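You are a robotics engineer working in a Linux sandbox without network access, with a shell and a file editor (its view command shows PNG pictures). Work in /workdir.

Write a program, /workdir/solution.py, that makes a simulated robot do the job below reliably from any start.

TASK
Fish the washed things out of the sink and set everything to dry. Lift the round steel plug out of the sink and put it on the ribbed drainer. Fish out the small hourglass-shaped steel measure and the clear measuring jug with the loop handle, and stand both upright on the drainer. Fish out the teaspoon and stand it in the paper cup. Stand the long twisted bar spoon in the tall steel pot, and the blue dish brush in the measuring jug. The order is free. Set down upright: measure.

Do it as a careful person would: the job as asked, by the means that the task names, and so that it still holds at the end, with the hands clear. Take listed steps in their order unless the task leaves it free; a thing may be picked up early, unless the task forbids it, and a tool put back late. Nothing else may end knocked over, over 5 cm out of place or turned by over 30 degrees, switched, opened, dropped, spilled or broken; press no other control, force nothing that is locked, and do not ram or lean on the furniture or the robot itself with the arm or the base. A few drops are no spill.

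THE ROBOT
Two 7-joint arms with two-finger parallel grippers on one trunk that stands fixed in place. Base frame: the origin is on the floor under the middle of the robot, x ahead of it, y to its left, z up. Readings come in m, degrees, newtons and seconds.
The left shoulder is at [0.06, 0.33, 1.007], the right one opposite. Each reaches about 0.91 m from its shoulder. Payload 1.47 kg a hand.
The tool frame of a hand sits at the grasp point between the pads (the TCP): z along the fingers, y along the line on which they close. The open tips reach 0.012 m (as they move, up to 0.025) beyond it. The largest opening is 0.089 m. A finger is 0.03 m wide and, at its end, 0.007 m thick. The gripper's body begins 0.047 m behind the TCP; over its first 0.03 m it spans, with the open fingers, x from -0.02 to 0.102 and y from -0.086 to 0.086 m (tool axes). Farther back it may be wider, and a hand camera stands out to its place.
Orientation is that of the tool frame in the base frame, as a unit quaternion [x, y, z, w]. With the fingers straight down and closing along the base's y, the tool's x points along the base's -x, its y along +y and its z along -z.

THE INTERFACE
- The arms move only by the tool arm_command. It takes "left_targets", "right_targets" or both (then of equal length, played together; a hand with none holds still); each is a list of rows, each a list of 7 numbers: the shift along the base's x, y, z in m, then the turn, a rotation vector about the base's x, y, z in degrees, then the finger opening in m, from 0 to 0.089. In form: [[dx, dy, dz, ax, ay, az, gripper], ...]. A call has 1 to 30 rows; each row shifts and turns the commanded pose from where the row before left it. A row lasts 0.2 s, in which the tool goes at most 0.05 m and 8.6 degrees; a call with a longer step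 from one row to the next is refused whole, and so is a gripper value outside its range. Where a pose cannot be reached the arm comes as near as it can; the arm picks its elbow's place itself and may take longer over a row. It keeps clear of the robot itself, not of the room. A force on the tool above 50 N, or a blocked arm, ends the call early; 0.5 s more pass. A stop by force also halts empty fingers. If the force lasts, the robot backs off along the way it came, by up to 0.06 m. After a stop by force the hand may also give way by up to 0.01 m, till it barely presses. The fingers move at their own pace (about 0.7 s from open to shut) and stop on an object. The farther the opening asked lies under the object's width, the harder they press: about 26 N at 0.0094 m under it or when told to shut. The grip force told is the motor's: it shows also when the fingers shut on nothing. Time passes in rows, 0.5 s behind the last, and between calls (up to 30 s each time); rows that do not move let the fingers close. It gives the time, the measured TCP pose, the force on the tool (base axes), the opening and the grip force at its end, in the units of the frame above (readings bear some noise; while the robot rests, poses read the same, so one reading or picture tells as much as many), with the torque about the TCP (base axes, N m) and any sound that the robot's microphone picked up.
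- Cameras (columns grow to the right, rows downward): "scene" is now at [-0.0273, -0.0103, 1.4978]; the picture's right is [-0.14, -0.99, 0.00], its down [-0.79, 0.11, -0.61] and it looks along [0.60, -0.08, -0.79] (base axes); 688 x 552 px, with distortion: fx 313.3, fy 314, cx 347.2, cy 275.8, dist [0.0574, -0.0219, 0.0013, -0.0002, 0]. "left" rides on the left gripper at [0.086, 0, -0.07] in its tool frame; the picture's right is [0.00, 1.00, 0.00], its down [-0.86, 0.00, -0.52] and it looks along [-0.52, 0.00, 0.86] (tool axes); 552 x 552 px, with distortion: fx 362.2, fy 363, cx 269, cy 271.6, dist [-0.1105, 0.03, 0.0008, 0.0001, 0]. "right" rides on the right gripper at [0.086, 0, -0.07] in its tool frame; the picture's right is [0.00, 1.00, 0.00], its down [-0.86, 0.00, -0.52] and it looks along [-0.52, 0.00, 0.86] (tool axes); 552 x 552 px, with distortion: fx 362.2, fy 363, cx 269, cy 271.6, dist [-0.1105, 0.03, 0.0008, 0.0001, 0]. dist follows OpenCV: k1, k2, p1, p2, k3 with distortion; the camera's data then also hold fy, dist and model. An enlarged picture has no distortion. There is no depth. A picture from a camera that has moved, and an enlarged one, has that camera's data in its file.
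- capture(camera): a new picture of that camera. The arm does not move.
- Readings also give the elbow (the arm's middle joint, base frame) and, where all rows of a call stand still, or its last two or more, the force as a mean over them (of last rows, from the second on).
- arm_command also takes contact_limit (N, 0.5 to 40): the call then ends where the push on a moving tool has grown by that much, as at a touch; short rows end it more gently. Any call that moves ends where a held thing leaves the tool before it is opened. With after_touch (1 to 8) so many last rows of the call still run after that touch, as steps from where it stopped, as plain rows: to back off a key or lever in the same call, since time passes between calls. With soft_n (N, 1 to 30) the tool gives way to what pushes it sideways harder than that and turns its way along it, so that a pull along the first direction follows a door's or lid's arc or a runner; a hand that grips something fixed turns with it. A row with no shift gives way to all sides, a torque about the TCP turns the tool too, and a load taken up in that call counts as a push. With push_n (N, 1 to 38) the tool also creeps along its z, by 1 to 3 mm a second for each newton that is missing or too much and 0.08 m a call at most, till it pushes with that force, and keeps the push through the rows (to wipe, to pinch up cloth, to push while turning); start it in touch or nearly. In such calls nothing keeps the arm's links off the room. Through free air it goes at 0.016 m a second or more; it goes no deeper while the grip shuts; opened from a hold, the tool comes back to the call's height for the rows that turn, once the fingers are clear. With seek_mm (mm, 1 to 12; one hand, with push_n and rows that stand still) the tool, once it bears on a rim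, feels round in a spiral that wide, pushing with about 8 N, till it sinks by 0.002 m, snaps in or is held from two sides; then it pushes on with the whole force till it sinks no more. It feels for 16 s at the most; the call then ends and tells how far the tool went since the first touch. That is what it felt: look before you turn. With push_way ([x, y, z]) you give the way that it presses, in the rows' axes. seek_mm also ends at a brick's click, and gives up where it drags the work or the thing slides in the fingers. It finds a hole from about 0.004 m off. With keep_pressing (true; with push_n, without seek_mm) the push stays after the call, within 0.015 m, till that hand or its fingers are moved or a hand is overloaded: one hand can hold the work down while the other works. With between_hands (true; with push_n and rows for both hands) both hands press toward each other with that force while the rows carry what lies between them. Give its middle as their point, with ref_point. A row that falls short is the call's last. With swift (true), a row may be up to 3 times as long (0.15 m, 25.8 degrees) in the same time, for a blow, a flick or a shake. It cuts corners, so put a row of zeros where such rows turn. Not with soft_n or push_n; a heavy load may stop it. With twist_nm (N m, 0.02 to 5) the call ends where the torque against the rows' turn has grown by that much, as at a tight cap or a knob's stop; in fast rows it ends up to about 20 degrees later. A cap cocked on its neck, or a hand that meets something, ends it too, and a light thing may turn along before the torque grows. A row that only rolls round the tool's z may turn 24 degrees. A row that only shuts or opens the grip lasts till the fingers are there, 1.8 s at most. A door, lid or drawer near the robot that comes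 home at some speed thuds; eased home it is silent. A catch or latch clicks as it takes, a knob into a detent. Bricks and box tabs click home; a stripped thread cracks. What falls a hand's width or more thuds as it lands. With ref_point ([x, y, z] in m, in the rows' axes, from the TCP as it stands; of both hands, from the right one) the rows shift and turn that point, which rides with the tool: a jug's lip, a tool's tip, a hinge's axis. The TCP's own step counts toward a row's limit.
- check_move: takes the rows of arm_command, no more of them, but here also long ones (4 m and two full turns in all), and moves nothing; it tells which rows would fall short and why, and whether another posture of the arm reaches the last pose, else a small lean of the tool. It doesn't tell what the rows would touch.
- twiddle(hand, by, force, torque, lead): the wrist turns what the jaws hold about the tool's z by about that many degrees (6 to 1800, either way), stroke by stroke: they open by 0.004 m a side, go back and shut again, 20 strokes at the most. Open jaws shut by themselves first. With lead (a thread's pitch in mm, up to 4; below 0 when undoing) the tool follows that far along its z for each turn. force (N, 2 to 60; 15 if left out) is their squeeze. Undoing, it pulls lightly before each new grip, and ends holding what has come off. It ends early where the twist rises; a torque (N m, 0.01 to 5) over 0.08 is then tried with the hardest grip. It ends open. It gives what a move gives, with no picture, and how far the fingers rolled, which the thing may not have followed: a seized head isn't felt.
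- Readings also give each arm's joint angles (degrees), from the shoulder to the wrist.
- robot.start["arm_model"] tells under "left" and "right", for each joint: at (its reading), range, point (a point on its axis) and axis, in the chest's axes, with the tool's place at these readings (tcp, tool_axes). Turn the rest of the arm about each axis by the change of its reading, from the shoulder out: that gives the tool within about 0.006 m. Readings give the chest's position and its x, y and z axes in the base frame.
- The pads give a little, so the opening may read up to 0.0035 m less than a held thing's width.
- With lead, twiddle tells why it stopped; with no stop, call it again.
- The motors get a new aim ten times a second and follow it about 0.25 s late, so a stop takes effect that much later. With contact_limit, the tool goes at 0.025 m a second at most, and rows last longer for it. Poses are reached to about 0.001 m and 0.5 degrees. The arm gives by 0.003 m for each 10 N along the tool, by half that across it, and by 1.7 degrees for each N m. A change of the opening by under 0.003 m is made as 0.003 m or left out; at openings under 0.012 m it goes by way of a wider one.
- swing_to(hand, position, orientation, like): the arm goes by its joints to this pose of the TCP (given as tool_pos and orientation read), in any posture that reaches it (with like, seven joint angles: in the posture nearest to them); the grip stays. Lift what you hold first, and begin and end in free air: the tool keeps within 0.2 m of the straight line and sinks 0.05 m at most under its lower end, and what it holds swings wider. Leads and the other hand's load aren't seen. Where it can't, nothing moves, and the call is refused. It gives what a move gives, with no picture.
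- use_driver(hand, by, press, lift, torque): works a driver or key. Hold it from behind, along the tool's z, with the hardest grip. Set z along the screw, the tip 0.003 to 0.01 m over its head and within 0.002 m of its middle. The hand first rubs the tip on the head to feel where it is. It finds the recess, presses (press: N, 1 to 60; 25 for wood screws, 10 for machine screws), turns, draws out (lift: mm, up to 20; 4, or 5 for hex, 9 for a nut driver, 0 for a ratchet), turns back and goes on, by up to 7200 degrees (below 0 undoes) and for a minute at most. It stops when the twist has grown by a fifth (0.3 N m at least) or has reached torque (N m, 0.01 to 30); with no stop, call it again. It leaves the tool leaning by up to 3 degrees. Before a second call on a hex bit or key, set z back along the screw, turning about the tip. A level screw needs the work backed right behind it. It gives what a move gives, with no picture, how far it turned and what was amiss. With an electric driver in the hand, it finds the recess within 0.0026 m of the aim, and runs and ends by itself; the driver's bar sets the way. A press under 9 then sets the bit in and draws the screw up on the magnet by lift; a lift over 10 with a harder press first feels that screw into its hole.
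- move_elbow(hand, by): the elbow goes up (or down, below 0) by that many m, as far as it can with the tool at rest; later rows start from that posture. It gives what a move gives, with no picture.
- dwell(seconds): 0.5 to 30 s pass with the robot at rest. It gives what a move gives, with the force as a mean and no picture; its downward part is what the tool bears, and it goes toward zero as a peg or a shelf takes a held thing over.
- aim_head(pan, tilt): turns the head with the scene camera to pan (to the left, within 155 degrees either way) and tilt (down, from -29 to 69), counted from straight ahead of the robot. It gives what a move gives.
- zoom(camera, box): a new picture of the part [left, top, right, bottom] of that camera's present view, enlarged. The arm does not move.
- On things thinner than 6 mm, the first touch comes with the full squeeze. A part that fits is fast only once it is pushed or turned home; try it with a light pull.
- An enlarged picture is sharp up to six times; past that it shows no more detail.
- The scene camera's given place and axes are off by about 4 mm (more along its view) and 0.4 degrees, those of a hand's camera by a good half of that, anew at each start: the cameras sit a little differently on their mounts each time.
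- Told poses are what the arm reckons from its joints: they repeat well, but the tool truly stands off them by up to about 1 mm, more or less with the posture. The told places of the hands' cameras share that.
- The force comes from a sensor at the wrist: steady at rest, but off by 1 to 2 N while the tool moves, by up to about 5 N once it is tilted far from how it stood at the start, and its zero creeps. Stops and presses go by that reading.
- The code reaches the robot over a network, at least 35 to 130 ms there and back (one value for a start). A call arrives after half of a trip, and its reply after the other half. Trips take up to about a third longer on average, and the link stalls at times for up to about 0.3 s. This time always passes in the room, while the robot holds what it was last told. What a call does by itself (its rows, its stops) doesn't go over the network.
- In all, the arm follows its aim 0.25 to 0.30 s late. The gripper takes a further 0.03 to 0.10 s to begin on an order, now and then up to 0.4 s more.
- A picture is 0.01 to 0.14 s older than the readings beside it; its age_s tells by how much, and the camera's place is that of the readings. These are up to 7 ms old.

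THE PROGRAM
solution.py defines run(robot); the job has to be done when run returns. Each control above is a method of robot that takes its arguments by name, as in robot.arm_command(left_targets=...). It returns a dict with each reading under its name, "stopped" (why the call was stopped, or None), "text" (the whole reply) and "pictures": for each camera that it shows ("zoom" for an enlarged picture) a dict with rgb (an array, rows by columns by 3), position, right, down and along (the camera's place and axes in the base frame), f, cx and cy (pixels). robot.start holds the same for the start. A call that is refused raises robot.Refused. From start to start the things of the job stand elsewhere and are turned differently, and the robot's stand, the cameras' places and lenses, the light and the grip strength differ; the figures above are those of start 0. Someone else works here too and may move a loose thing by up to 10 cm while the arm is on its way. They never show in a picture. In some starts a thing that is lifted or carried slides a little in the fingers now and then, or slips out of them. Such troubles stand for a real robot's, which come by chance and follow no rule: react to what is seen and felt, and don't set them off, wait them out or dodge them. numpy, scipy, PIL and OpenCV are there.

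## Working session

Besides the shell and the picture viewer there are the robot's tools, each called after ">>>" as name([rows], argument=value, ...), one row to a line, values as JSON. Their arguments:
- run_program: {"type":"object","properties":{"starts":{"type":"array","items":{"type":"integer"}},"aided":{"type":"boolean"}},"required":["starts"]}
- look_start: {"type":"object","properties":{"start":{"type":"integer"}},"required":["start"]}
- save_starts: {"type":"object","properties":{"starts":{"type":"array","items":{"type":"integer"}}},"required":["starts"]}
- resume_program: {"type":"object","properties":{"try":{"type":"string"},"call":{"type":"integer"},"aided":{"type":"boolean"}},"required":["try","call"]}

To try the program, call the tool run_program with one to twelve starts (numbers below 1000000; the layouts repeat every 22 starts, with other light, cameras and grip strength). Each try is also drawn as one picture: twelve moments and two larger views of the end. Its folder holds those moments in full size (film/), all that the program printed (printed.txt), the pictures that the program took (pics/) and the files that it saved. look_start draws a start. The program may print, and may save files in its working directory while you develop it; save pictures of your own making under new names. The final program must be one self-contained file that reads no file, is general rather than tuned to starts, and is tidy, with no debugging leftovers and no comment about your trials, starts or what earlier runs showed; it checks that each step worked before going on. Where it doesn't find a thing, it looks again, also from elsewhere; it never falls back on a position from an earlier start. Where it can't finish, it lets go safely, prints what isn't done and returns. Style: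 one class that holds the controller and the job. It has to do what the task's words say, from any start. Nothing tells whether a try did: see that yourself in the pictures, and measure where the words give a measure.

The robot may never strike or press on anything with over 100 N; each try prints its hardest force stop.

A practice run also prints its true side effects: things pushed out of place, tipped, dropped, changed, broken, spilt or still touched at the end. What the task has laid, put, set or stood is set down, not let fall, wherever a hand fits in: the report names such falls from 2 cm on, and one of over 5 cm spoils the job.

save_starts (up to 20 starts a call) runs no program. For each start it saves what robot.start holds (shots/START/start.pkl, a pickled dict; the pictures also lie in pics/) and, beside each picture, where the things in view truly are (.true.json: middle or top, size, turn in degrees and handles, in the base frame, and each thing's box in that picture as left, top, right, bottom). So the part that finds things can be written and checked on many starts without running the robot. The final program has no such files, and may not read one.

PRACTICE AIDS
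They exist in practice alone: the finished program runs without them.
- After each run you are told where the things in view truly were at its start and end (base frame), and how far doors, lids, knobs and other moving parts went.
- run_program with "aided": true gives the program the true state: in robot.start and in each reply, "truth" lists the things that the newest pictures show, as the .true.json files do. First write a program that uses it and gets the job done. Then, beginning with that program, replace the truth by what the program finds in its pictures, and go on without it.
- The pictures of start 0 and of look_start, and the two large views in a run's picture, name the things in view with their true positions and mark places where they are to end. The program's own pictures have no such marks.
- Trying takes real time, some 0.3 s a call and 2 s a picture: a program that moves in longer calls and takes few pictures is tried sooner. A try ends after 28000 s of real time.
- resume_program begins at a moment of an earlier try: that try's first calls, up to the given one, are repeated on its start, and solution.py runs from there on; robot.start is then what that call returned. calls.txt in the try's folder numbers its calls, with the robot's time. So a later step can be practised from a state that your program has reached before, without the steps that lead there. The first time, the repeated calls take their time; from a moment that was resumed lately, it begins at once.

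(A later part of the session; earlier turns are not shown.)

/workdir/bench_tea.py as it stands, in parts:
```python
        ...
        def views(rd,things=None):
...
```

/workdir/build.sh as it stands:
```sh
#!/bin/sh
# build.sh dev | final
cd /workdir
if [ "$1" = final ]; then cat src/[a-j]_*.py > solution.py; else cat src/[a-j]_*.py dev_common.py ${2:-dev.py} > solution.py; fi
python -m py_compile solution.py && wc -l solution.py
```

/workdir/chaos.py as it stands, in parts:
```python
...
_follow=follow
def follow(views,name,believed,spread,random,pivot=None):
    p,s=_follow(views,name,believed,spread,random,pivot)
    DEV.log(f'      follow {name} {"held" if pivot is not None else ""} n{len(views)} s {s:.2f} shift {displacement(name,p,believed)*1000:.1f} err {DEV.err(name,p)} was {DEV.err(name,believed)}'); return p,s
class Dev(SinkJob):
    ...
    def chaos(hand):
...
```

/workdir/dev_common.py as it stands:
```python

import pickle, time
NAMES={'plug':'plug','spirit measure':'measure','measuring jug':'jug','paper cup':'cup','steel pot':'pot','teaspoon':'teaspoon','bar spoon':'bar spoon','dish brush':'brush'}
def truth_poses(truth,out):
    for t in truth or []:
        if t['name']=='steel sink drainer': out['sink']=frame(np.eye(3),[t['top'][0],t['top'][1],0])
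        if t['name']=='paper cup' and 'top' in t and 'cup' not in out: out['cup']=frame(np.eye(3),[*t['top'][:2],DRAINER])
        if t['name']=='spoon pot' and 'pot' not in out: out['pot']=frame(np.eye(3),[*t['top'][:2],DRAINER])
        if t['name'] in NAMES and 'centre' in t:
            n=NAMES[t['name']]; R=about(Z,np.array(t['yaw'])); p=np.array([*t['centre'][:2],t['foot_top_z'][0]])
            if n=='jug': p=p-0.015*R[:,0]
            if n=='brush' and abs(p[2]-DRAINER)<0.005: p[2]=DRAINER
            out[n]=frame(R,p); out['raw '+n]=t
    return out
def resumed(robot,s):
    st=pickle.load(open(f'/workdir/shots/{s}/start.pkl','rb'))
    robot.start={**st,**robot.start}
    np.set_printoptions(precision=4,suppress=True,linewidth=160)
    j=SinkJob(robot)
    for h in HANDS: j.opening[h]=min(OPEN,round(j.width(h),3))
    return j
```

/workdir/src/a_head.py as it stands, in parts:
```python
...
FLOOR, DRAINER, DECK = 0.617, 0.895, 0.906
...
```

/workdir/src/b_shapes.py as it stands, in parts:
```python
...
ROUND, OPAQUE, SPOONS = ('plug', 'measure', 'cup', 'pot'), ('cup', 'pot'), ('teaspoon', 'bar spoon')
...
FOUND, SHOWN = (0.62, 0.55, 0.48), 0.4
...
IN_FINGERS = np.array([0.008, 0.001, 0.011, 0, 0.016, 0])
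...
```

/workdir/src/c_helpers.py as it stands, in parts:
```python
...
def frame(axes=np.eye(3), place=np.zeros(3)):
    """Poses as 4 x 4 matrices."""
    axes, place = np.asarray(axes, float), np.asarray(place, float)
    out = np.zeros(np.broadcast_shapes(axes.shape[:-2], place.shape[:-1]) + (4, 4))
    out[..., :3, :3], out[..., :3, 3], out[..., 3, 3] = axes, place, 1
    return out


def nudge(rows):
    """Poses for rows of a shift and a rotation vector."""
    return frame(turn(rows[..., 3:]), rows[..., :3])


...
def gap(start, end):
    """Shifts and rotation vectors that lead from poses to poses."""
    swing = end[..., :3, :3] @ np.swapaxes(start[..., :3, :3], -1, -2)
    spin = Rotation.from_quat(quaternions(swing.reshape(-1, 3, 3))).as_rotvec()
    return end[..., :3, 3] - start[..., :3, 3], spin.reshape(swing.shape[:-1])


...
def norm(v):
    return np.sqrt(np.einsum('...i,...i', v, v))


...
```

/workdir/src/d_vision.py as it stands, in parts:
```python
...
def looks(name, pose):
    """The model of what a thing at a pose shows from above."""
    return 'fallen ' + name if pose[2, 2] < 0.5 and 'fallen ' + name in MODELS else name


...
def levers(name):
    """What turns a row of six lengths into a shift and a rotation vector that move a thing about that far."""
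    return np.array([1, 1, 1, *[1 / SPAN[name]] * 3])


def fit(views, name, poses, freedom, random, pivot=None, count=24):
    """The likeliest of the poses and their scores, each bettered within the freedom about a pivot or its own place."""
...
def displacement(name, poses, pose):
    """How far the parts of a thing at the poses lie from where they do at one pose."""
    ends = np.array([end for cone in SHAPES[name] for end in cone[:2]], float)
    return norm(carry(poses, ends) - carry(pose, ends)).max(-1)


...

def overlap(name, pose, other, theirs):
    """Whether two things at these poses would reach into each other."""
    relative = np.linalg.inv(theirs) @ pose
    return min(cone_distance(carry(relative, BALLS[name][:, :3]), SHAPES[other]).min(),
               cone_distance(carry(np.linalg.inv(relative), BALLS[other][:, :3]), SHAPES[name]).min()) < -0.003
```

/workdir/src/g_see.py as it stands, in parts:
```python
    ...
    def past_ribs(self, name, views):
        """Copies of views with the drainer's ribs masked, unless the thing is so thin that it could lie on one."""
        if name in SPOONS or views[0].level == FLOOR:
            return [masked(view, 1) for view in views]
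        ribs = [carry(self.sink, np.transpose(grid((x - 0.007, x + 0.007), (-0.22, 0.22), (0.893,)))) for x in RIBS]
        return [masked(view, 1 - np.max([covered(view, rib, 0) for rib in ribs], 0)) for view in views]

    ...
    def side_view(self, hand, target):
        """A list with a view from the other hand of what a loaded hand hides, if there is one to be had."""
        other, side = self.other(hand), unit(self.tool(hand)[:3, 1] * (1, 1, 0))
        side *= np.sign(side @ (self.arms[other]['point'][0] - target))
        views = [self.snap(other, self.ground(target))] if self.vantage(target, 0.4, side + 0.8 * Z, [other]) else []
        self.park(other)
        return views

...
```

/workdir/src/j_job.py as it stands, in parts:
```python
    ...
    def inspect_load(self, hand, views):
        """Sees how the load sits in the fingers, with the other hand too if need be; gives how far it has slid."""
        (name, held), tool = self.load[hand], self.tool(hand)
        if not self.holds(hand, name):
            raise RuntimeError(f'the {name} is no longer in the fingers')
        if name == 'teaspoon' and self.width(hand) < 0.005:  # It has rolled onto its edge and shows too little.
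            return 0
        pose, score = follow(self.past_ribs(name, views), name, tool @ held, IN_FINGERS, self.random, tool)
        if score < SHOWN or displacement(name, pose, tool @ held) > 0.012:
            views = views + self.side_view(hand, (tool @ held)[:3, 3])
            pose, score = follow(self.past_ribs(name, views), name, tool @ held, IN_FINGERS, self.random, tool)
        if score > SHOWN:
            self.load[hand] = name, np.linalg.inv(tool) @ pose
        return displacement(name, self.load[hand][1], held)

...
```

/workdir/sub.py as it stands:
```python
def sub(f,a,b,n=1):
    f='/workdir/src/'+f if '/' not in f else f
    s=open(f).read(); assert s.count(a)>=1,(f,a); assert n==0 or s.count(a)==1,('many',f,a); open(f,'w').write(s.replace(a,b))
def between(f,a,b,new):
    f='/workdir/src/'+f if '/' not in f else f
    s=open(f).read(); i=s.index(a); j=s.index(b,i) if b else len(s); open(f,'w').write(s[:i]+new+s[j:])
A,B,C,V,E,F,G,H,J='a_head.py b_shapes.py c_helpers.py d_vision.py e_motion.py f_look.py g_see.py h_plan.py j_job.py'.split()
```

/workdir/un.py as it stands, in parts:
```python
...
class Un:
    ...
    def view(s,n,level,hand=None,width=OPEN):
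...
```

```bash
cd /workdir; cat > /tmp/ed.py <<'EOF'
exec(open('/workdir/sub.py').read())
between(V,"def follow(","def overlap(",'''def follow(views, name, believed, spread, random, pivot=None, wary=True):
    """Fits a thing round where it is believed to be; if wary, it leaves that place only for a clearly better one."""
    hinge = frame(place=believed[:3, 3]) if pivot is None else pivot
    starts = hinge @ nudge(random.normal(0, spread, (2000, 6)) * levers(name)) @ np.linalg.inv(hinge) @ believed
    fits = [fit(views, looks(name, believed), some, spread, random, hinge, 12) for some in (believed[None], starts)]
    poses, scores = map(np.concatenate, zip(*fits))
    away, turned = displacement(name, poses, believed), norm(gap(believed, poses)[1])
    trust = (0.7 + 0.3 * np.exp(-(away / 0.005) ** 2)) * np.exp(-(away / 0.045) ** 2 - turned ** 2)
    best = np.argmax(scores * trust if wary else scores)
    return poses[best], scores[best]


''')
between(J,"        pose, score = follow(self.past_ribs(name, views), name, tool @ held, IN_FINGERS, self.random, tool)\n        if score < SHOWN or","        if score > SHOWN:",'''        views, believed = self.past_ribs(name, views), tool @ held
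        pose, score = follow(views, name, believed, IN_FINGERS, self.random, tool)
        if score < SHOWN or displacement(name, pose, believed) > 0.012:
            views += self.past_ribs(name, self.side_view(hand, believed[:3, 3]))
            pose, score = follow(views, name, believed, IN_FINGERS, self.random, tool)
        if score < SHOWN and name == 'jug':  # Hanging by its rim, it can swing far.
            pose, score = follow(views, name, believed, 2 * IN_FINGERS, self.random, tool, wary=False)
''')
sub(G,"if name in SPOONS or views[0].level == FLOOR:","if name in SPOONS or all(view.level == FLOOR for view in views):")
s=open('/workdir/dev.py').read()
s=s.replace("def follow(views,name,believed,spread,random,pivot=None):\n    p,s=_follow(views,name,believed,spread,random,pivot)","def follow(views,name,believed,spread,random,pivot=None,wary=True):\n    p,s=_follow(views,name,believed,spread,random,pivot,wary)")
open('/workdir/dev.py','w').write(s)
s=open('/workdir/chaos.py').read()
s=s.replace("def follow(views,name,believed,spread,random,pivot=None):\n    p,s=_follow(views,name,believed,spread,random,pivot)","def follow(views,name,believed,spread,random,pivot=None,wary=True):\n    p,s=_follow(views,name,believed,spread,random,pivot,wary)")
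open('/workdir/chaos.py','w').write(s)
EOF
python /tmp/ed.py; sed -n '/def inspect_load/,/def choose_put/p' src/j_job.py; sed -n 285,330p runs/028_start105/log.txt | grep -v 'swing\|follow [cpjmb]' | cut -c1-170; grep -v 'swing\|follow [cpjmb]\|pic' runs/028_start107/log.txt | sed -n '/plan bar spoon/,$p' | cut -c1-170
```

```text
    def inspect_load(self, hand, views):
        """Sees how the load sits in the fingers, with the other hand too if need be; gives how far it has slid."""
        (name, held), tool = self.load[hand], self.tool(hand)
        if not self.holds(hand, name):
            raise RuntimeError(f'the {name} is no longer in the fingers')
        if name == 'teaspoon' and self.width(hand) < 0.005:  # It has rolled onto its edge and shows too little.
            return 0
        views, believed = self.past_ribs(name, views), tool @ held
        pose, score = follow(views, name, believed, IN_FINGERS, self.random, tool)
        if score < SHOWN or displacement(name, pose, believed) > 0.012:
            views += self.past_ribs(name, self.side_view(hand, believed[:3, 3]))
            pose, score = follow(views, name, believed, IN_FINGERS, self.random, tool)
        if score < SHOWN and name == 'jug':  # Hanging by its rim, it can swing far.
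            pose, score = follow(views, name, believed, 2 * IN_FINGERS, self.random, tool, wary=False)
        if score > SHOWN:
            self.load[hand] = name, np.linalg.inv(tool) @ pose
        return displacement(name, self.load[hand][1], held)

    def choose_put(self, hand):
 470.1       follow teaspoon  n2 s 0.71 shift 0.5 err [0 2 0] tilt 0/5 was [0 2 0] tilt 0/5
 474.9     stop arm_command stopped in row 9 (right hand): the force on the tool changed by as much as was asked; the commanded pose now lies on the row's line, as far al
 474.9    short [ 0.1 -0.1  0.4] w 0.0319
 474.9    reached [ 0.1 -0.1  0.4] tool tilt 30
 476.4    width teaspoon 0.0084 27.5
 479.3     stop arm_command stopped in row 4 (right hand): the held thing left the tool; the commanded pose is now the measured one None [[0.5, 0.0, 0.0], [-0.3, 0.2, -0.
 479.3 !! setback reach teaspoon : the right arm stopped: stopped in row 4 (right hand): the held thing left the tool; the commanded pose is now the measured one
 479.3    tools [array([0.283, 0.486, 1.328]), array([ 0.446, -0.34 ,  0.696])] [0.0888, 0.0] None
 480.9    width teaspoon 0.0 22.7
 484.0 == search {'teaspoon'}
 487.0     pic 86 scene
 492.9     pic 87 right
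 494.7     pic 88 right
 497.0     pic 89 scene
 498.6     pic 90 left
 500.5     pic 91 left
 500.5       sight teaspoon 0.617 3 1.11
 500.5       standing teaspoon n3 s 0.32 err [ 23 355 341] tilt 103/5
 500.5       sight teaspoon 0.895 3 0.45
 500.5    locate teaspoon [1 0 0] tilt 0/5  
 500.5 == plan teaspoon end right 3.0 1s real 1213
 514.6     pic 92 right
 514.6     pic 93 scene
 514.6       follow teaspoon  n2 s 0.56 shift 1.0 err [0 0 0] tilt 0/5 was [1 0 0] tilt 0/5
 516.5     pic 94 right
 516.5     pic 95 scene
 516.5       follow teaspoon  n2 s 0.65 shift 1.3 err [-1  0  0] tilt 0/5 was [0 0 0] tilt 0/5
 521.3     stop arm_command stopped in row 9 (right hand): the force on the tool changed by as much as was asked; the commanded pose now lies on the row's line, as far al
 521.3    short [ 0.7 -0.5  0.5] w 0.0316
 521.3    reached [ 0.7 -0.5  0.5] tool tilt 30
 522.8    width teaspoon 0.0081 27.6
 525.7 == put teaspoon
 531.1     pic 96 right
 531.1     pic 97 scene
 531.1    width teaspoon 0.0076 28.2
 193.6 == plan bar spoon end left 1.1 1s real 518
 200.8 !! MOVED bar spoon in reach bar spoon [0.471, 0.392, 0.899] -175.0 0 -> [0.499, 0.352, 0.899] -171.0 0
 200.8 !! setback reach bar spoon : not where expected: bar spoon
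 200.8    tools [array([0.508, 0.396, 0.956]), array([ 0.284, -0.486,  1.328])] [0.0316, 0.022] None
 207.6 == search {'bar spoon'}
 225.6       sight bar spoon 0.617 3 0.41
 225.6       sight bar spoon 0.895 3 0.89
 225.6    locate bar spoon [ 1  0 -1] tilt 0/0  
 225.6 == plan teaspoon stopover right 6.1 12s real 604
 246.2       follow teaspoon  n2 s 0.97 shift 0.9 err [-2  0  0] tilt 0/0 was [-1  1  0] tilt 0/0
 248.0       follow teaspoon  n2 s 0.76 shift 0.8 err [-2  0  0] tilt 0/0 was [-2  0  0] tilt 0/0
 252.7     stop arm_command stopped in row 9 (right hand): the force on the tool changed by as much as was asked; the commanded pose now lies on the row's line, as far al
 252.7    short [ 0.2 -0.6 -0.7] w 0.0316
 252.7    reached [ 0.2 -0.6 -0.7] tool tilt 4
 254.1    width teaspoon 0.0072 20.9
 257.0 == put teaspoon
 268.4    width teaspoon 0.0072 21.3
 268.4       follow teaspoon held n2 s 0.81 shift 3.3 err [-2  0  0] tilt 2/1 was [-2  0  0] tilt 0/1
 275.5     stop arm_command stopped in row 9 (right hand): the force on the tool changed by as much as was asked; the commanded pose now lies on the row's line, as far al
 275.5    short [-0.2  0.4 -0.8] w 0.0072
 279.5       follow teaspoon  n2 s 0.89 shift 2.3 err [-2  0  0] tilt 0/0 was [-1 -1  0] tilt 0/0
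 279.5 == plan teaspoon end left 2.3 1s real 719
 295.5       follow teaspoon  n2 s 1.07 shift 1.2 err [-2 -1  0] tilt 0/0 was [-2  0  0] tilt 0/0
 297.5       follow teaspoon  n2 s 1.03 shift 0.3 err [-2 -1  0] tilt 0/0 was [-2 -1  0] tilt 0/0
 302.5     stop arm_command stopped in row 10 (left hand): the force on the tool changed by as much as was asked; the commanded pose now lies on the row's line, as far al
 302.5    short [-0.5  0.1 -0.1] w 0.0319
 302.5    reached [-0.5  0.1 -0.1] tool tilt 30
 303.9    width teaspoon 0.0084 21.3
 306.8 == put teaspoon
 314.5    width teaspoon 0.0084 21.3
 314.5       follow teaspoon held n2 s 0.65 shift 8.4 err [ 0 -1  1] tilt 73/72 was [2 3 0] tilt 68/72
 314.5 !! slid teaspoon 8 [ 0 -1  1] tilt 73/72
 314.5       sight plug 0.895 2 0.72
 317.5    width teaspoon 0.0084 20.9
 317.5       follow teaspoon held n2 s 0.65 shift 0.4 err [ 0 -1  1] tilt 68/67 was [ 0 -1  1] tilt 68/67
 317.5       sight plug 0.895 2 0.64
 329.3    short [ 0.1  0.5 -2.1] w 0.0081
 332.9       standing teaspoon n2 s 0.85 err [-4 -5  2] tilt 72/67
 332.9 == plan bar spoon drag left 8.4 7s real 846
 351.6     stop arm_command stopped in row 8 (left hand): the force on the tool changed by as much as was asked; the commanded pose now lies on the row's line, as far alo
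 351.6    short [0.5 0.4 1.2] w 0.0
 351.6    reached [0.5 0.4 1.2] tool tilt 15
 359.9 == search {'bar spoon'}
 375.8       sight bar spoon 0.617 3 0.31
 375.8       sight bar spoon 0.895 3 1.01
 375.8    locate bar spoon [ 0  0 -1] tilt 0/0  
 375.8 == plan bar spoon end left 0.1 0s real 951
 389.6     stop arm_command stopped in row 9 (left hand): the force on the tool changed by as much as was asked; the commanded pose now lies on the row's line, as far alo
 389.6    short [-0.2 -0.5 -0. ] w 0.0316
 389.6    reached [-0.2 -0.5 -0. ] tool tilt 15
 391.1    width bar spoon 0.0041 19.0
 394.0 == put bar spoon
 398.9    width bar spoon 0.0041 18.9
 411.6 !! slid bar spoon 17 [1 0 2] tilt 72/72
 414.7    width bar spoon 0.0041 19.0
 427.7     stop arm_command stopped in row 17 (left hand): the force on the tool changed by as much as was asked; the commanded pose now lies on the row's line, as far al
 427.7    short [ 1.  -0.  -7.4] w 0.0041
 431.4       standing bar spoon n2 s 0.92 err [ 1  1 -2] tilt 60/61
 440.2       standing teaspoon n2 s 1.03 err [ 2  2 -9] tilt 107/67
 440.2       standing brush n2 s 0.94 err [1 0 1] tilt 63/64
 440.2       standing bar spoon n2 s 1.41 err [-3  0  1] tilt 62/61
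 444.1 S jug:er mea:el bru:el plu:el bar:el S tea:sr tea:el bar:dl S bar:el real 1100
```

```bash
cd /workdir; ./build.sh dev; awk 'length>120' src/*.py
```

```text
1772 solution.py
```

>>> run_program(starts=[113,114,115,116,117,118,119,120,121,122,123,124], aided=true)

```text
start 113: the program ran to its end; ended at 426 s after 273 calls; force stops 0; side effects: none; picture: runs/029_start113/film.png
truly, at the start (base frame, m): plug middle [0.666, -0.131, 0.63], turned 94.0 degrees; steel sink drainer top [0.681, 0.37, 0.895], turned -90.0 degrees; spirit measure middle [0.754, -0.044, 0.661], turned 43.0 degrees; bar spoon middle [0.439, 0.349, 0.899], turned -92.0 degrees; spoon pot top [0.755, 0.186, 0.899], turned -78.0 degrees; teaspoon middle [0.673, 0.047, 0.624], turned 16.0 degrees; paper cup top [0.754, 0.348, 0.9], turned -175.0 degrees; measuring jug middle [0.83, -0.312, 0.69], turned -95.0 degrees; dish brush middle [0.78, 0.495, 0.915], turned 5.0 degrees; jug top [0.831, -0.298, 0.621], turned -95.0 degrees; paper cup middle [0.754, 0.348, 0.951], turned -175.0 degrees; steel pot middle [0.755, 0.186, 0.96], turned -78.0 degrees
truly, at the end (base frame, m): plug middle [0.531, 0.521, 0.908], turned 93.0 degrees; steel sink drainer top [0.681, 0.37, 0.895], turned -90.0 degrees; spirit measure middle [0.557, 0.446, 0.939], turned 42.0 degrees; bar spoon middle [0.773, 0.217, 1.026], turned -123.0 degrees; spoon pot top [0.755, 0.186, 0.899], turned -78.0 degrees; teaspoon middle [0.772, 0.349, 0.965], turned -179.0 degrees; paper cup top [0.754, 0.348, 0.9], turned -175.0 degrees; measuring jug middle [0.567, 0.237, 0.967], turned -38.0 degrees; dish brush middle [0.571, 0.218, 1.015], turned 118.0 degrees; jug top [0.556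, 0.246, 0.899], turned -38.0 degrees
truly, parts that move: steel sink hot tap head turns from 0 (shut) to 85 (open) degrees: 0 at the start, 0 to 0 on the way, 0 at the end; steel sink cold tap head turns from 0 (shut) to 85 (open) degrees: 0 at the start, 0 to 0 on the way, 0 at the end; spray bottle trigger turns from 0 (shut) to 20 (open) degrees: -0 at the start, -0 to -0 on the way, -0 at the end
60s !! slid jug 9 [ 1  1 -1] tilt 2/0
165s !! MOVED brush in reach brush [0.78, 0.495, 0.915] 5.0 0 -> [0.768, 0.43, 0.915] 5.0 4
165s !! setback reach brush : not where expected: brush
everything is set to dry
426s S jug:er mea:el plu:el bru:el S bru:el bar:el tea:sr tea:el real 760

start 114: the program ran to its end; ended at 302 s after 198 calls; force stops 0; side effects: none; picture: runs/029_start114/film.png
truly, at the start (base frame, m): plug middle [0.574, -0.241, 0.63], turned -92.0 degrees; steel sink drainer top [0.581, 0.27, 0.895], turned -90.0 degrees; spirit measure middle [0.751, -0.138, 0.661], turned -88.0 degrees; bar spoon middle [0.497, 0.235, 0.899], turned 158.0 degrees; teaspoon middle [0.667, -0.208, 0.624], turned -82.0 degrees; paper cup top [0.367, 0.432, 0.9], turned 90.0 degrees; measuring jug middle [0.496, -0.426, 0.689], turned -9.0 degrees; dish brush middle [0.547, 0.433, 0.915], turned -29.0 degrees; jug top [0.481, -0.424, 0.621], turned -9.0 degrees; paper cup middle [0.367, 0.432, 0.951], turned 90.0 degrees; steel pot middle [0.647, 0.109, 0.96], turned 86.0 degrees
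truly, at the end (base frame, m): plug middle [0.757, 0.271, 0.908], turned -62.0 degrees; steel sink drainer top [0.581, 0.27, 0.895], turned -90.0 degrees; spirit measure middle [0.507, 0.371, 0.939], turned -59.0 degrees; bar spoon middle [0.664, 0.141, 1.025], turned -120.0 degrees; teaspoon middle [0.366, 0.444, 0.962], turned -91.0 degrees; paper cup top [0.367, 0.432, 0.9], turned 91.0 degrees; measuring jug middle [0.426, 0.158, 0.967], turned 126.0 degrees; dish brush middle [0.417, 0.118, 1.016], turned 59.0 degrees; jug top [0.435, 0.146, 0.899], turned 126.0 degrees; paper cup middle [0.367, 0.432, 0.951], turned 91.0 degrees
truly, parts that move: spray bottle trigger turns from 0 (shut) to 20 (open) degrees: -0 at the start, -0 to -0 on the way, -0 at the end; steel sink hot tap head turns from 0 (shut) to 85 (open) degrees: 0 at the start, 0 to 0 on the way, 0 at the end
217s !! slid bar spoon 10 [ 4  6 -5] tilt 67/69
everything is set to dry
302s S jug:er plu:el bru:el mea:er bar:el tea:er real 569

start 115: the program ran to its end; ended at 380 s after 239 calls; force stops 0; side effects: none; picture: runs/029_start115/film.png
truly, at the start (base frame, m): plug middle [0.617, -0.257, 0.63], turned 19.0 degrees; spirit measure middle [0.717, -0.139, 0.661], turned -149.0 degrees; bar spoon middle [0.41, 0.2, 0.899], turned 90.0 degrees; spoon pot top [0.723, 0.106, 0.899], turned 119.0 degrees; teaspoon middle [0.619, -0.094, 0.624], turned -109.0 degrees; paper cup top [0.538, 0.264, 0.9], turned -119.0 degrees; measuring jug middle [0.764, -0.28, 0.689], turned 95.0 degrees; dish brush middle [0.77, 0.372, 0.915], turned -29.0 degrees; jug top [0.765, -0.295, 0.621], turned 95.0 degrees; paper cup middle [0.538, 0.264, 0.951], turned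 -119.0 degrees
truly, at the end (base frame, m): plug middle [0.456, 0.121, 0.908], turned -132.0 degrees; steel sink drainer top [0.631, 0.27, 0.895], turned -90.0 degrees; spirit measure middle [0.555, 0.121, 0.939], turned -120.0 degrees; bar spoon middle [0.753, 0.086, 1.025], turned 149.0 degrees; spoon pot top [0.723, 0.106, 0.899], turned 119.0 degrees; teaspoon middle [0.543, 0.277, 0.963], turned -124.0 degrees; paper cup top [0.538, 0.265, 0.9], turned -119.0 degrees; measuring jug middle [0.474, 0.383, 0.967], turned -119.0 degrees; dish brush middle [0.465, 0.426, 1.017], turned -59.0 degrees; jug top [0.481, 0.396, 0.899], turned -119.0 degrees
truly, parts that move: steel sink hot tap head turns from 0 (shut) to 85 (open) degrees: 0 at the start, 0 to 0 on the way, 0 at the end
everything is set to dry
380s S mea:er bar:el plu:er jug:sr jug:el bru:el tea:sr tea:er real 691

start 116: the program ran to its end; ended at 439 s after 282 calls; force stops 0; side effects: none; picture: runs/029_start116/film.png
truly, at the start (base frame, m): plug middle [0.486, -0.153, 0.63], turned 90.0 degrees; steel sink drainer top [0.481, 0.37, 0.895], turned -90.0 degrees; spirit measure middle [0.521, 0.053, 0.661], turned -129.0 degrees; bar spoon middle [0.26, 0.3, 0.899], turned 90.0 degrees; spoon pot top [0.526, 0.313, 0.899], turned -101.0 degrees; teaspoon middle [0.492, -0.084, 0.624], turned -176.0 degrees; paper cup top [0.351, 0.46, 0.9], turned -140.0 degrees; measuring jug middle [0.37, -0.307, 0.689], turned -18.0 degrees; dish brush middle [0.576, 0.496, 0.915], turned -36.0 degrees; jug top [0.356, -0.302, 0.621], turned -18.0 degrees; paper cup middle [0.351, 0.46, 0.951], turned -140.0 degrees; steel pot middle [0.526, 0.313, 0.96], turned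 -101.0 degrees
truly, at the end (base frame, m): plug middle [0.658, 0.523, 0.908], turned -156.0 degrees; steel sink drainer top [0.481, 0.37, 0.895], turned -90.0 degrees; spirit measure middle [0.655, 0.221, 0.939], turned 53.0 degrees; bar spoon middle [0.49, 0.315, 1.026], turned -3.0 degrees; teaspoon middle [0.359, 0.447, 0.963], turned 118.0 degrees; paper cup top [0.351, 0.46, 0.9], turned -140.0 degrees; measuring jug middle [0.395, 0.237, 0.967], turned -34.0 degrees; dish brush middle [0.364, 0.218, 1.016], turned 59.0 degrees; jug top [0.383, 0.245, 0.899], turned -34.0 degrees; paper cup middle [0.351, 0.46, 0.951], turned -140.0 degrees
truly, parts that move: steel sink cold tap head turns from 0 (shut) to 85 (open) degrees: 0 at the start, 0 to 0 on the way, 0 at the end; steel sink hot tap head turns from 0 (shut) to 85 (open) degrees: 0 at the start, 0 to 0 on the way, 0 at the end
225s !! slid bar spoon 15 [ 1  3 -1] tilt 93/94
309s !! setback reach teaspoon : not where expected: teaspoon
353s !! setback reach teaspoon : not where expected: teaspoon
everything is set to dry
439s S jug:el mea:el plu:el bru:el bar:er tea:sr tea:el S tea:el S tea:el real 797

start 117: the program ran to its end; ended at 412 s after 261 calls; force stops 0; side effects: none; picture: runs/029_start117/film.png
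truly, at the start (base frame, m): plug middle [0.528, -0.191, 0.63], turned -124.0 degrees; steel sink drainer top [0.531, 0.32, 0.895], turned -90.0 degrees; spirit measure middle [0.381, 0.023, 0.661], turned 73.0 degrees; bar spoon middle [0.31, 0.25, 0.899], turned 90.0 degrees; teaspoon middle [0.331, -0.222, 0.624], turned -128.0 degrees; paper cup top [0.572, 0.196, 0.9], turned -27.0 degrees; measuring jug middle [0.627, -0.349, 0.689], turned -159.0 degrees; dish brush middle [0.599, 0.452, 0.915], turned 100.0 degrees; jug top [0.641, -0.344, 0.621], turned -159.0 degrees; steel pot middle [0.41, 0.197, 0.96], turned 149.0 degrees; paper cup middle [0.572, 0.196, 0.951], turned -27.0 degrees
truly, at the end (base frame, m): plug middle [0.464, 0.456, 0.908], turned 6.0 degrees; steel sink drainer top [0.531, 0.32, 0.895], turned -90.0 degrees; spirit measure middle [0.605, 0.422, 0.939], turned 103.0 degrees; bar spoon middle [0.379, 0.216, 1.025], turned -34.0 degrees; teaspoon middle [0.58, 0.208, 0.963], turned -118.0 degrees; paper cup top [0.572, 0.196, 0.9], turned -27.0 degrees; measuring jug middle [0.373, 0.383, 0.967], turned 125.0 degrees; dish brush middle [0.367, 0.401, 1.017], turned -59.0 degrees; jug top [0.382, 0.371, 0.899], turned 125.0 degrees
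truly, parts that move: steel sink cold tap head turns from 0 (shut) to 85 (open) degrees: 0 at the start, 0 to 0 on the way, 0 at the end
61s !! slid plug 9 [-6 -5  4] tilt 3/0
94s !! setback reach teaspoon : the right arm stopped: stopped in row 4 (right hand): the held thing left the tool; the commanded pose is now the measured one
168s !! slid bar spoon 28 [  3   3 -14] tilt 79/79
everything is set to dry
412s S plu:el tea:er S bar:er jug:sr jug:el bru:el mea:el tea:er real 782

start 118: the program ran to its end; ended at 433 s after 279 calls; force stops 0; side effects: none; picture: runs/029_start118/film.png
truly, at the start (base frame, m): plug middle [0.654, -0.199, 0.63], turned 20.0 degrees; spirit measure middle [0.61, -0.062, 0.661], turned -67.0 degrees; bar spoon middle [0.517, 0.141, 0.899], turned 7.0 degrees; spoon pot top [0.746, 0.125, 0.899], turned -69.0 degrees; teaspoon middle [0.487, -0.2, 0.624], turned 40.0 degrees; paper cup top [0.603, 0.315, 0.9], turned 157.0 degrees; measuring jug middle [0.485, -0.367, 0.689], turned -167.0 degrees; dish brush middle [0.45, 0.359, 0.915], turned -98.0 degrees; jug top [0.499, -0.364, 0.621], turned -167.0 degrees; paper cup middle [0.603, 0.315, 0.951], turned 157.0 degrees
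truly, at the end (base frame, m): plug middle [0.478, 0.443, 0.908], turned -10.0 degrees; steel sink drainer top [0.631, 0.32, 0.895], turned -90.0 degrees; spirit measure middle [0.607, 0.496, 0.939], turned 113.0 degrees; bar spoon middle [0.71, 0.126, 1.027], turned -2.0 degrees; spoon pot top [0.746, 0.125, 0.899], turned -69.0 degrees; teaspoon middle [0.609, 0.33, 0.964], turned -123.0 degrees; paper cup top [0.603, 0.315, 0.9], turned 157.0 degrees; measuring jug middle [0.79, 0.441, 0.967], turned -52.0 degrees; dish brush middle [0.808, 0.436, 1.016], turned 150.0 degrees; jug top [0.781, 0.453, 0.899], turned -52.0 degrees
truly, parts that move: steel sink hot tap head turns from 0 (shut) to 85 (open) degrees: 0 at the start, 0 to 0 on the way, 0 at the end; steel sink cold tap head turns from 0 (shut) to 85 (open) degrees: 0 at the start, 0 to 0 on the way, 0 at the end; spray bottle trigger turns from 0 (shut) to 20 (open) degrees: -0 at the start, -0 to -0 on the way, -0 at the end
38s !! MOVED jug in reach jug [0.485, -0.367, 0.689] -167.0 0 -> [0.533, -0.344, 0.689] -168.0 0
38s !! MOVED jug in reach jug [0.533, -0.344, 0.689] -168.0 0 -> [0.54, -0.341, 0.689] -168.0 0
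38s !! setback reach jug : not where expected: jug
48s !! MOVED jug in search [0.54, -0.341, 0.689] -168.0 0 -> [0.57, -0.326, 0.689] -168.0 0
273s !! slid bar spoon 8 [ 3 -1  2] tilt 88/90
342s !! setback put teaspoon : not where expected: teaspoon
everything is set to dry
433s S jug:el S jug:el mea:el bru:el plu:el bar:er tea:sr S tea:er real 816

start 119: the program ran to its end; ended at 316 s after 192 calls; force stops 0; side effects: none; picture: runs/029_start119/film.png
truly, at the start (base frame, m): plug middle [0.498, -0.456, 0.63], turned -11.0 degrees; steel sink drainer top [0.481, 0.07, 0.895], turned -90.0 degrees; spirit measure middle [0.656, -0.398, 0.661], turned -139.0 degrees; bar spoon middle [0.315, -0.075, 0.9], turned -46.0 degrees; teaspoon middle [0.327, -0.27, 0.624], turned 171.0 degrees; paper cup top [0.524, 0.031, 0.9], turned -153.0 degrees; measuring jug middle [0.423, -0.633, 0.689], turned -160.0 degrees; dish brush middle [0.393, 0.178, 0.915], turned 88.0 degrees; jug top [0.437, -0.628, 0.621], turned -160.0 degrees; steel pot middle [0.5, -0.121, 0.96], turned -162.0 degrees; paper cup middle [0.524, 0.031, 0.951], turned -153.0 degrees
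truly, at the end (base frame, m): plug middle [0.305, 0.219, 0.908], turned 50.0 degrees; steel sink drainer top [0.481, 0.07, 0.895], turned -90.0 degrees; spirit measure middle [0.656, -0.08, 0.939], turned -50.0 degrees; bar spoon middle [0.482, -0.09, 1.025], turned -60.0 degrees; spoon pot top [0.5, -0.121, 0.899], turned -162.0 degrees; teaspoon middle [0.535, 0.038, 0.963], turned -149.0 degrees; measuring jug middle [0.598, 0.196, 0.967], turned -6.0 degrees; dish brush middle [0.6, 0.225, 1.015], turned -120.0 degrees; jug top [0.584, 0.197, 0.899], turned -6.0 degrees
truly, parts that move: steel sink hot tap head turns from 0 (shut) to 85 (open) degrees: 0 at the start, 0 to 0 on the way, 0 at the end; spray bottle trigger turns from 0 (shut) to 20 (open) degrees: -0 at the start, -0 to -0 on the way, -0 at the end
everything is set to dry
316s S jug:er mea:er plu:er tea:er bru:el bar:er real 586

start 120: the program ran to its end; ended at 390 s after 258 calls; force stops 0; side effects: none; picture: runs/029_start120/film.png
truly, at the start (base frame, m): plug middle [0.657, -0.19, 0.63], turned 126.0 degrees; steel sink drainer top [0.631, 0.32, 0.895], turned -90.0 degrees; spirit measure middle [0.775, -0.024, 0.661], turned 0.0 degrees; bar spoon middle [0.477, 0.172, 0.9], turned 148.0 degrees; spoon pot top [0.683, 0.215, 0.899], turned 166.0 degrees; teaspoon middle [0.508, -0.062, 0.624], turned -45.0 degrees; paper cup top [0.528, 0.521, 0.9], turned 165.0 degrees; measuring jug middle [0.486, -0.268, 0.689], turned 96.0 degrees; dish brush middle [0.736, 0.467, 0.915], turned -5.0 degrees; jug top [0.488, -0.283, 0.621], turned 96.0 degrees; steel pot middle [0.683, 0.215, 0.96], turned 166.0 degrees; paper cup middle [0.528, 0.521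, 0.951], turned 165.0 degrees
truly, at the end (base frame, m): plug middle [0.779, 0.322, 0.908], turned 154.0 degrees; steel sink drainer top [0.631, 0.32, 0.895], turned -90.0 degrees; spirit measure middle [0.46, 0.167, 0.939], turned 24.0 degrees; bar spoon middle [0.714, 0.233, 1.025], turned -151.0 degrees; spoon pot top [0.683, 0.215, 0.899], turned 166.0 degrees; teaspoon middle [0.54, 0.529, 0.964], turned -150.0 degrees; paper cup top [0.528, 0.521, 0.9], turned 165.0 degrees; measuring jug middle [0.497, 0.331, 0.967], turned 127.0 degrees; dish brush middle [0.528, 0.282, 1.009], turned 121.0 degrees; jug top [0.506, 0.319, 0.899], turned 127.0 degrees
truly, parts that move: steel sink hot tap head turns from 0 (shut) to 85 (open) degrees: 0 at the start, 0 to 0 on the way, 0 at the end
61s !! slid jug 8 [ 1  3 -1] tilt 1/1
87s !! MOVED plug in reach plug [0.657, -0.19, 0.63] 126.0 0 -> [0.568, -0.183, 0.63] 126.0 0
87s !! setback reach plug : not where expected: plug
364s !! slid teaspoon 14 [ 3  1 -1] tilt 69/72
everything is set to dry
390s S jug:el plu:el S plu:el bru:el bar:el mea:er tea:sr tea:el real 716

start 121: the program ran to its end; ended at 428 s after 276 calls; force stops 0; side effects: none; picture: runs/029_start121/film.png
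truly, at the start (base frame, m): plug middle [0.68, -0.146, 0.63], turned 64.0 degrees; steel sink drainer top [0.681, 0.37, 0.895], turned -90.0 degrees; spirit measure middle [0.625, 0.04, 0.661], turned -146.0 degrees; bar spoon middle [0.46, 0.3, 0.899], turned 90.0 degrees; spoon pot top [0.634, 0.182, 0.899], turned 1.0 degrees; teaspoon middle [0.563, -0.185, 0.624], turned 86.0 degrees; paper cup top [0.533, 0.247, 0.9], turned -90.0 degrees; measuring jug middle [0.673, -0.339, 0.689], turned -178.0 degrees; dish brush middle [0.726, 0.41, 0.915], turned -60.0 degrees; jug top [0.688, -0.338, 0.621], turned -178.0 degrees; paper cup middle [0.533, 0.247, 0.951], turned -90.0 degrees; steel pot middle [0.634, 0.182, 0.96], turned 1.0 degrees
truly, at the end (base frame, m): plug middle [0.53, 0.418, 0.908], turned -84.0 degrees; steel sink drainer top [0.681, 0.37, 0.895], turned -90.0 degrees; spirit measure middle [0.53, 0.546, 0.939], turned 34.0 degrees; bar spoon middle [0.636, 0.146, 1.027], turned 92.0 degrees; teaspoon middle [0.537, 0.258, 0.962], turned -122.0 degrees; paper cup top [0.533, 0.247, 0.9], turned -90.0 degrees; measuring jug middle [0.619, 0.345, 0.967], turned 179.0 degrees; dish brush middle [0.668, 0.342, 1.012], turned 180.0 degrees; jug top [0.634, 0.344, 0.899], turned 179.0 degrees
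truly, parts that move: steel sink hot tap head turns from 0 (shut) to 85 (open) degrees: 0 at the start, 0 to 0 on the way, 0 at the end; spray bottle trigger turns from 0 (shut) to 20 (open) degrees: -0 at the start, -0 to -0 on the way, -0 at the end
220s !! setback reach teaspoon : not where expected: teaspoon
everything is set to dry
428s S mea:el bar:er plu:el tea:sr tea:er S tea:er jug:sr jug:el bru:el real 780

start 122: the program ran to its end; ended at 293 s after 198 calls; force stops 0; side effects: none; picture: runs/029_start122/film.png
truly, at the start (base frame, m): plug middle [0.586, -0.203, 0.63], turned 90.0 degrees; steel sink drainer top [0.581, 0.32, 0.895], turned -90.0 degrees; spirit measure middle [0.674, -0.131, 0.661], turned -120.0 degrees; bar spoon middle [0.456, 0.294, 0.899], turned 3.0 degrees; spoon pot top [0.694, 0.252, 0.899], turned 32.0 degrees; teaspoon middle [0.46, -0.305, 0.624], turned -95.0 degrees; paper cup top [0.56, 0.175, 0.9], turned 21.0 degrees; measuring jug middle [0.61, -0.354, 0.689], turned 116.0 degrees; dish brush middle [0.427, 0.445, 0.915], turned 133.0 degrees; jug top [0.616, -0.367, 0.621], turned 116.0 degrees; paper cup middle [0.56, 0.175, 0.951], turned 21.0 degrees; steel pot middle [0.694, 0.252, 0.96], turned 32.0 degrees
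truly, at the end (base frame, m): plug middle [0.728, 0.446, 0.908], turned 145.0 degrees; steel sink drainer top [0.581, 0.32, 0.895], turned -90.0 degrees; spirit measure middle [0.384, 0.145, 0.939], turned -52.0 degrees; bar spoon middle [0.657, 0.252, 1.027], turned -3.0 degrees; spoon pot top [0.694, 0.252, 0.899], turned 32.0 degrees; teaspoon middle [0.569, 0.186, 0.963], turned -117.0 degrees; paper cup top [0.56, 0.175, 0.9], turned 21.0 degrees; measuring jug middle [0.432, 0.257, 0.967], turned -91.0 degrees; dish brush middle [0.465, 0.268, 1.008], turned 154.0 degrees; jug top [0.432, 0.271, 0.899], turned -91.0 degrees
truly, parts that move: steel sink hot tap head turns from 0 (shut) to 85 (open) degrees: 0 at the start, 0 to 0 on the way, 0 at the end
everything is set to dry
293s S mea:er plu:el tea:er bar:er jug:er bru:el real 541

start 123: the program ran to its end; ended at 407 s after 260 calls; force stops 0; side effects: none; picture: runs/029_start123/film.png
truly, at the start (base frame, m): plug middle [0.486, -0.303, 0.63], turned 90.0 degrees; steel sink drainer top [0.481, 0.22, 0.895], turned -90.0 degrees; spirit measure middle [0.38, -0.201, 0.661], turned 6.0 degrees; bar spoon middle [0.297, 0.186, 0.899], turned 113.0 degrees; teaspoon middle [0.292, -0.393, 0.624], turned 66.0 degrees; paper cup top [0.497, 0.22, 0.9], turned 82.0 degrees; measuring jug middle [0.478, -0.461, 0.689], turned -66.0 degrees; dish brush middle [0.401, 0.386, 0.915], turned 5.0 degrees; jug top [0.472, -0.448, 0.621], turned -66.0 degrees; steel pot middle [0.506, 0.075, 0.96], turned 77.0 degrees; paper cup middle [0.497, 0.22, 0.951], turned 82.0 degrees; steel sink hot tap head middle [0.746, -0.213, 1.073], turned to 0.0 degrees (shut 0.0, open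 85.0)
truly, at the end (base frame, m): plug middle [0.354, 0.245, 0.908], turned 145.0 degrees; steel sink drainer top [0.481, 0.22, 0.895], turned -90.0 degrees; spirit measure middle [0.659, 0.347, 0.939], turned -57.0 degrees; bar spoon middle [0.502, 0.04, 1.026], turned 91.0 degrees; teaspoon middle [0.502, 0.233, 0.963], turned -121.0 degrees; paper cup top [0.497, 0.22, 0.9], turned 82.0 degrees; measuring jug middle [0.644, 0.107, 0.967], turned 62.0 degrees; dish brush middle [0.616, 0.057, 1.008], turned 48.0 degrees; jug top [0.637, 0.094, 0.899], turned 62.0 degrees
truly, parts that move: steel sink hot tap head turns from 0 (shut) to 85 (open) degrees: 0 at the start, 0 to 0 on the way, 0 at the end; steel sink cold tap head turns from 0 (shut) to 85 (open) degrees: 0 at the start, 0 to 0 on the way, 0 at the end; spray bottle trigger turns from 0 (shut) to 20 (open) degrees: -0 at the start, -0 to -0 on the way, -0 at the end
72s !! slid jug 18 [-8  0  0] tilt 6/8
197s !! slid brush 12 [5 0 6] tilt 116/112
268s !! setback reach teaspoon : not where expected: teaspoon
everything is set to dry
407s S jug:er mea:el plu:er bru:el bar:el tea:sr S tea:sr tea:er real 732

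start 124: the program ran to its end; ended at 386 s after 258 calls; force stops 0; side effects: none; picture: runs/029_start124/film.png
truly, at the start (base frame, m): plug middle [0.636, -0.203, 0.63], turned 90.0 degrees; steel sink drainer top [0.631, 0.32, 0.895], turned -90.0 degrees; spirit measure middle [0.722, -0.12, 0.661], turned 84.0 degrees; bar spoon middle [0.41, 0.25, 0.899], turned 90.0 degrees; teaspoon middle [0.697, -0.023, 0.624], turned -169.0 degrees; paper cup top [0.497, 0.328, 0.9], turned -145.0 degrees; measuring jug middle [0.536, -0.334, 0.689], turned 13.0 degrees; dish brush middle [0.7, 0.278, 0.915], turned 9.0 degrees; jug top [0.522, -0.338, 0.621], turned 13.0 degrees; paper cup middle [0.497, 0.328, 0.951], turned -145.0 degrees; steel pot middle [0.62, 0.12, 0.96], turned -62.0 degrees
truly, at the end (base frame, m): plug middle [0.479, 0.17, 0.908], turned 149.0 degrees; steel sink drainer top [0.631, 0.32, 0.895], turned -90.0 degrees; spirit measure middle [0.833, 0.147, 0.939], turned 84.0 degrees; bar spoon middle [0.651, 0.103, 1.025], turned 150.0 degrees; teaspoon middle [0.505, 0.343, 0.964], turned -120.0 degrees; paper cup top [0.497, 0.328, 0.9], turned -145.0 degrees; measuring jug middle [0.667, 0.451, 0.967], turned 158.0 degrees; dish brush middle [0.684, 0.41, 1.013], turned 113.0 degrees; jug top [0.68, 0.446, 0.899], turned 158.0 degrees
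truly, parts that move: steel sink hot tap head turns from 0 (shut) to 85 (open) degrees: 0 at the start, 0 to 0 on the way, 0 at the end; spray bottle trigger turns from 0 (shut) to 20 (open) degrees: -0 at the start, -0 to -0 on the way, -0 at the end
57s !! slid jug 9 [-1  3  0] tilt 1/1
100s !! slid measure 20 [ -4   2 -18] tilt 1/1
110s !! slid measure 19 [-3 -1  0] tilt 1/1
222s !! MOVED brush in reach bar spoon [0.688, 0.417, 1.014] 124.0 106 -> [0.684, 0.41, 1.013] 113.0 106
307s !! setback put teaspoon : not where expected: teaspoon
everything is set to dry
386s S jug:el mea:el plu:er bru:el bar:el tea:sr S tea:er real 724
```

```bash
cd /workdir; for s in 116 118 121 123 124; do echo "=== $s"; grep -B6 'setback.*teasp' runs/029_start$s/log.txt | cut -c1-150 | grep -v 'swing\|stop arm'; grep 'sight teas\|locate teas' runs/029_start$s/log.txt | tail -n +4 | cut -c1-100; done; echo; grep -B8 -A12 'slid bar' runs/029_start117/log.txt | cut -c1-150;  grep -B8 -A10 'slid measure 20' runs/029_start124/log.txt | cut -c1-150
```

```text
=== 116
 307.5     pic 58 left
 307.5     pic 59 scene
 307.5       follow teaspoon  n2 s 0.58 shift 4.9 err [-2  3  0] tilt 0/0 was [ 0 -1  0] tilt 0/0
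 309.4     pic 60 left
 309.4     pic 61 scene
 309.4       follow teaspoon  n2 s 0.34 shift 7.6 err [-7  9  0] tilt 0/0 was [-2  3  0] tilt 0/0
 309.4 !! setback reach teaspoon : not where expected: teaspoon
--
 351.0     pic 69 scene
 351.0       follow teaspoon  n2 s 0.58 shift 3.9 err [-2  2  0] tilt 0/0 was [ 0 -1  0] tilt 0/0
 353.0     pic 70 left
 353.0     pic 71 scene
 353.0       follow teaspoon  n2 s 0.38 shift 8.5 err [-7  9  0] tilt 0/0 was [-2  2  0] tilt 0/0
 353.0       sight teaspoon 0.617 2 1.07
 353.0 !! setback reach teaspoon : not where expected: teaspoon
 338.1       sight teaspoon 0.617 3 1.30
 338.1       sight teaspoon 0.895 3 0.45
 338.1    locate teaspoon [ 0 -1  0] tilt 0/0  
 353.0       sight teaspoon 0.617 2 1.07
 381.2       sight teaspoon 0.617 3 1.29
 381.2       sight teaspoon 0.895 3 0.47
 381.2    locate teaspoon [ 0 -1  0] tilt 0/0  
 395.1       sight teaspoon 0.617 2 0.70
=== 118
 331.1    width teaspoon 0.0032 25.1
 338.1    short [ 0.1 -0.9  4.4] w 0.0032
 341.7     pic 64 right
 341.7     pic 65 scene
 341.7       follow teaspoon  n2 s 0.85 shift 30.6 err [-1 -1  0] tilt 0/0 was [-1 -5  0] tilt 0/0
 341.7 !! setback put teaspoon : not where expected: teaspoon
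 137.8       sight teaspoon 0.617 2 0.52
 211.6       sight teaspoon 0.617 2 0.52
 369.2       sight teaspoon 0.617 3 1.17
 369.2       sight teaspoon 0.895 3 0.58
 369.2    locate teaspoon [ 0 -1  0] tilt 0/0  
=== 121
 214.1       follow teaspoon  n2 s 0.79 shift 0.6 err [1 0 0] tilt 0/0 was [0 0 0] tilt 0/0
 214.1 == plan teaspoon end right 2.2 1s real 401
 220.2     pic 40 right
 220.2     pic 41 scene
 220.2       follow teaspoon  n2 s 0.60 shift 6.1 err [-3  5  0] tilt 0/0 was [1 0 0] tilt 0/0
 220.2 !! setback reach teaspoon : not where expected: teaspoon
  40.4       sight teaspoon 0.617 2 0.55
 249.2       sight teaspoon 0.617 3 1.18
 249.2       sight teaspoon 0.895 3 0.55
 249.2    locate teaspoon [1 1 0] tilt 0/0  
 265.3       sight teaspoon 0.617 2 0.59
=== 123
 250.9 == plan teaspoon stopover right 8.1 9s real 489
 268.3     pic 52 right
 268.3     pic 53 scene
 268.3       follow teaspoon  n2 s 0.61 shift 9.8 err [ 2 -4  0] tilt 0/0 was [0 1 0] tilt 0/0
 268.3 !! setback reach teaspoon : not where expected: teaspoon
  96.7       sight teaspoon 0.617 2 0.54
 141.3       sight teaspoon 0.617 2 0.56
 291.4       sight teaspoon 0.617 3 1.02
 291.4       sight teaspoon 0.895 3 0.66
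 291.4    locate teaspoon [0 1 0] tilt 0/0  
=== 124
 297.2    width teaspoon 0.0031 17.5
 303.3    short [0.6 0.5 4. ] w 0.0031
 307.3     pic 61 right
 307.3     pic 62 scene
 307.3       follow teaspoon  n2 s 0.68 shift 26.5 err [3 8 0] tilt 0/5 was [-6  2  0] tilt 0/5
 307.3 !! setback put teaspoon : not where expected: teaspoon
 330.3       sight teaspoon 0.617 3 1.23
 330.3       sight teaspoon 0.895 3 0.51
 330.3    locate teaspoon [1 0 0] tilt 0/5  

 157.6     pic 31 right
 157.6     pic 32 scene
 157.6    width bar spoon 0.004 25.6
 157.6       follow bar spoon held n2 s 0.59 shift 21.9 err [ 1 -2 -4] tilt 80/79 was [ 4 -6  3] tilt 74/79
 162.8     swing left 5.2s to [0.145 0.2   1.399]
 162.8     pic 33 left
 167.9     swing left 5.1s to [0.283 0.486 1.329]
 167.9       follow bar spoon held n3 s 0.64 shift 28.0 err [  3   2 -14] tilt 79/79 was [ 4 -6  3] tilt 74/79
 167.9 !! slid bar spoon 28 [  3   3 -14] tilt 79/79
 167.9       follow pot  n2 s 0.81 shift 1.1 err [ 0 -1  0] tilt 0/0 was [-1  0  0] tilt 0/0
 169.6     swing right 1.7s to [0.347 0.211 1.289]
 169.6     pic 34 right
 169.6     pic 35 scene
 169.6    width bar spoon 0.004 25.8
 169.6       follow bar spoon held n2 s 0.59 shift 6.8 err [  5  -2 -13] tilt 76/76 was [  3  -1 -13] tilt 74/76
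 169.6       follow pot  n2 s 0.89 shift 0.1 err [ 0 -1  0] tilt 0/0 was [ 0 -1  0] tilt 0/0
 183.3    short [  0.3   0.4 -12.4] w 0.004
 187.0     pic 36 right
 187.0     pic 37 scene
 187.0       follow pot  n2 s 0.97 shift 1.1 err [ 1 -2  0] tilt 0/0 was [ 0 -1  0] tilt 0/0
 187.0       standing bar spoon n2 s 0.97 err [-1 -3  3] tilt 62/68
  92.4     pic 21 left
  92.4     pic 22 scene
  92.4    width measure 0.0433 20.8
  92.4       follow measure held n2 s 0.60 shift 20.1 err [-3  0  2] tilt 0/1 was [-1 -3 22] tilt 1/1
  95.9     swing right 3.5s to [ 0.782 -0.086  1.156]
  95.9     pic 23 right
 100.5     swing right 4.6s to [ 0.284 -0.486  1.328]
 100.5       follow measure held n3 s 0.58 shift 20.0 err [-3  2 -4] tilt 0/1 was [-1 -1 16] tilt 1/1
 100.5 !! slid measure 20 [ -4   2 -18] tilt 1/1
 103.0     swing left 2.5s to [0.804 0.143 1.064]
 103.0     pic 24 left
 103.0     pic 25 scene
 103.0    width measure 0.0433 20.7
 103.0       follow measure held n2 s 0.73 shift 18.4 err [-4 -1 -2] tilt 2/1 was [ -3   3 -20] tilt 0/1
 106.2     swing right 3.2s to [ 0.755 -0.089  1.142]
 106.2     pic 26 right
 110.0     swing right 3.8s to [ 0.283 -0.486  1.328]
 110.0       follow measure held n3 s 0.67 shift 19.2 err [-3 -1  0] tilt 1/1 was [ -4   2 -19] tilt 0/1
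 110.0 !! slid measure 19 [-3 -1  0] tilt 1/1
```

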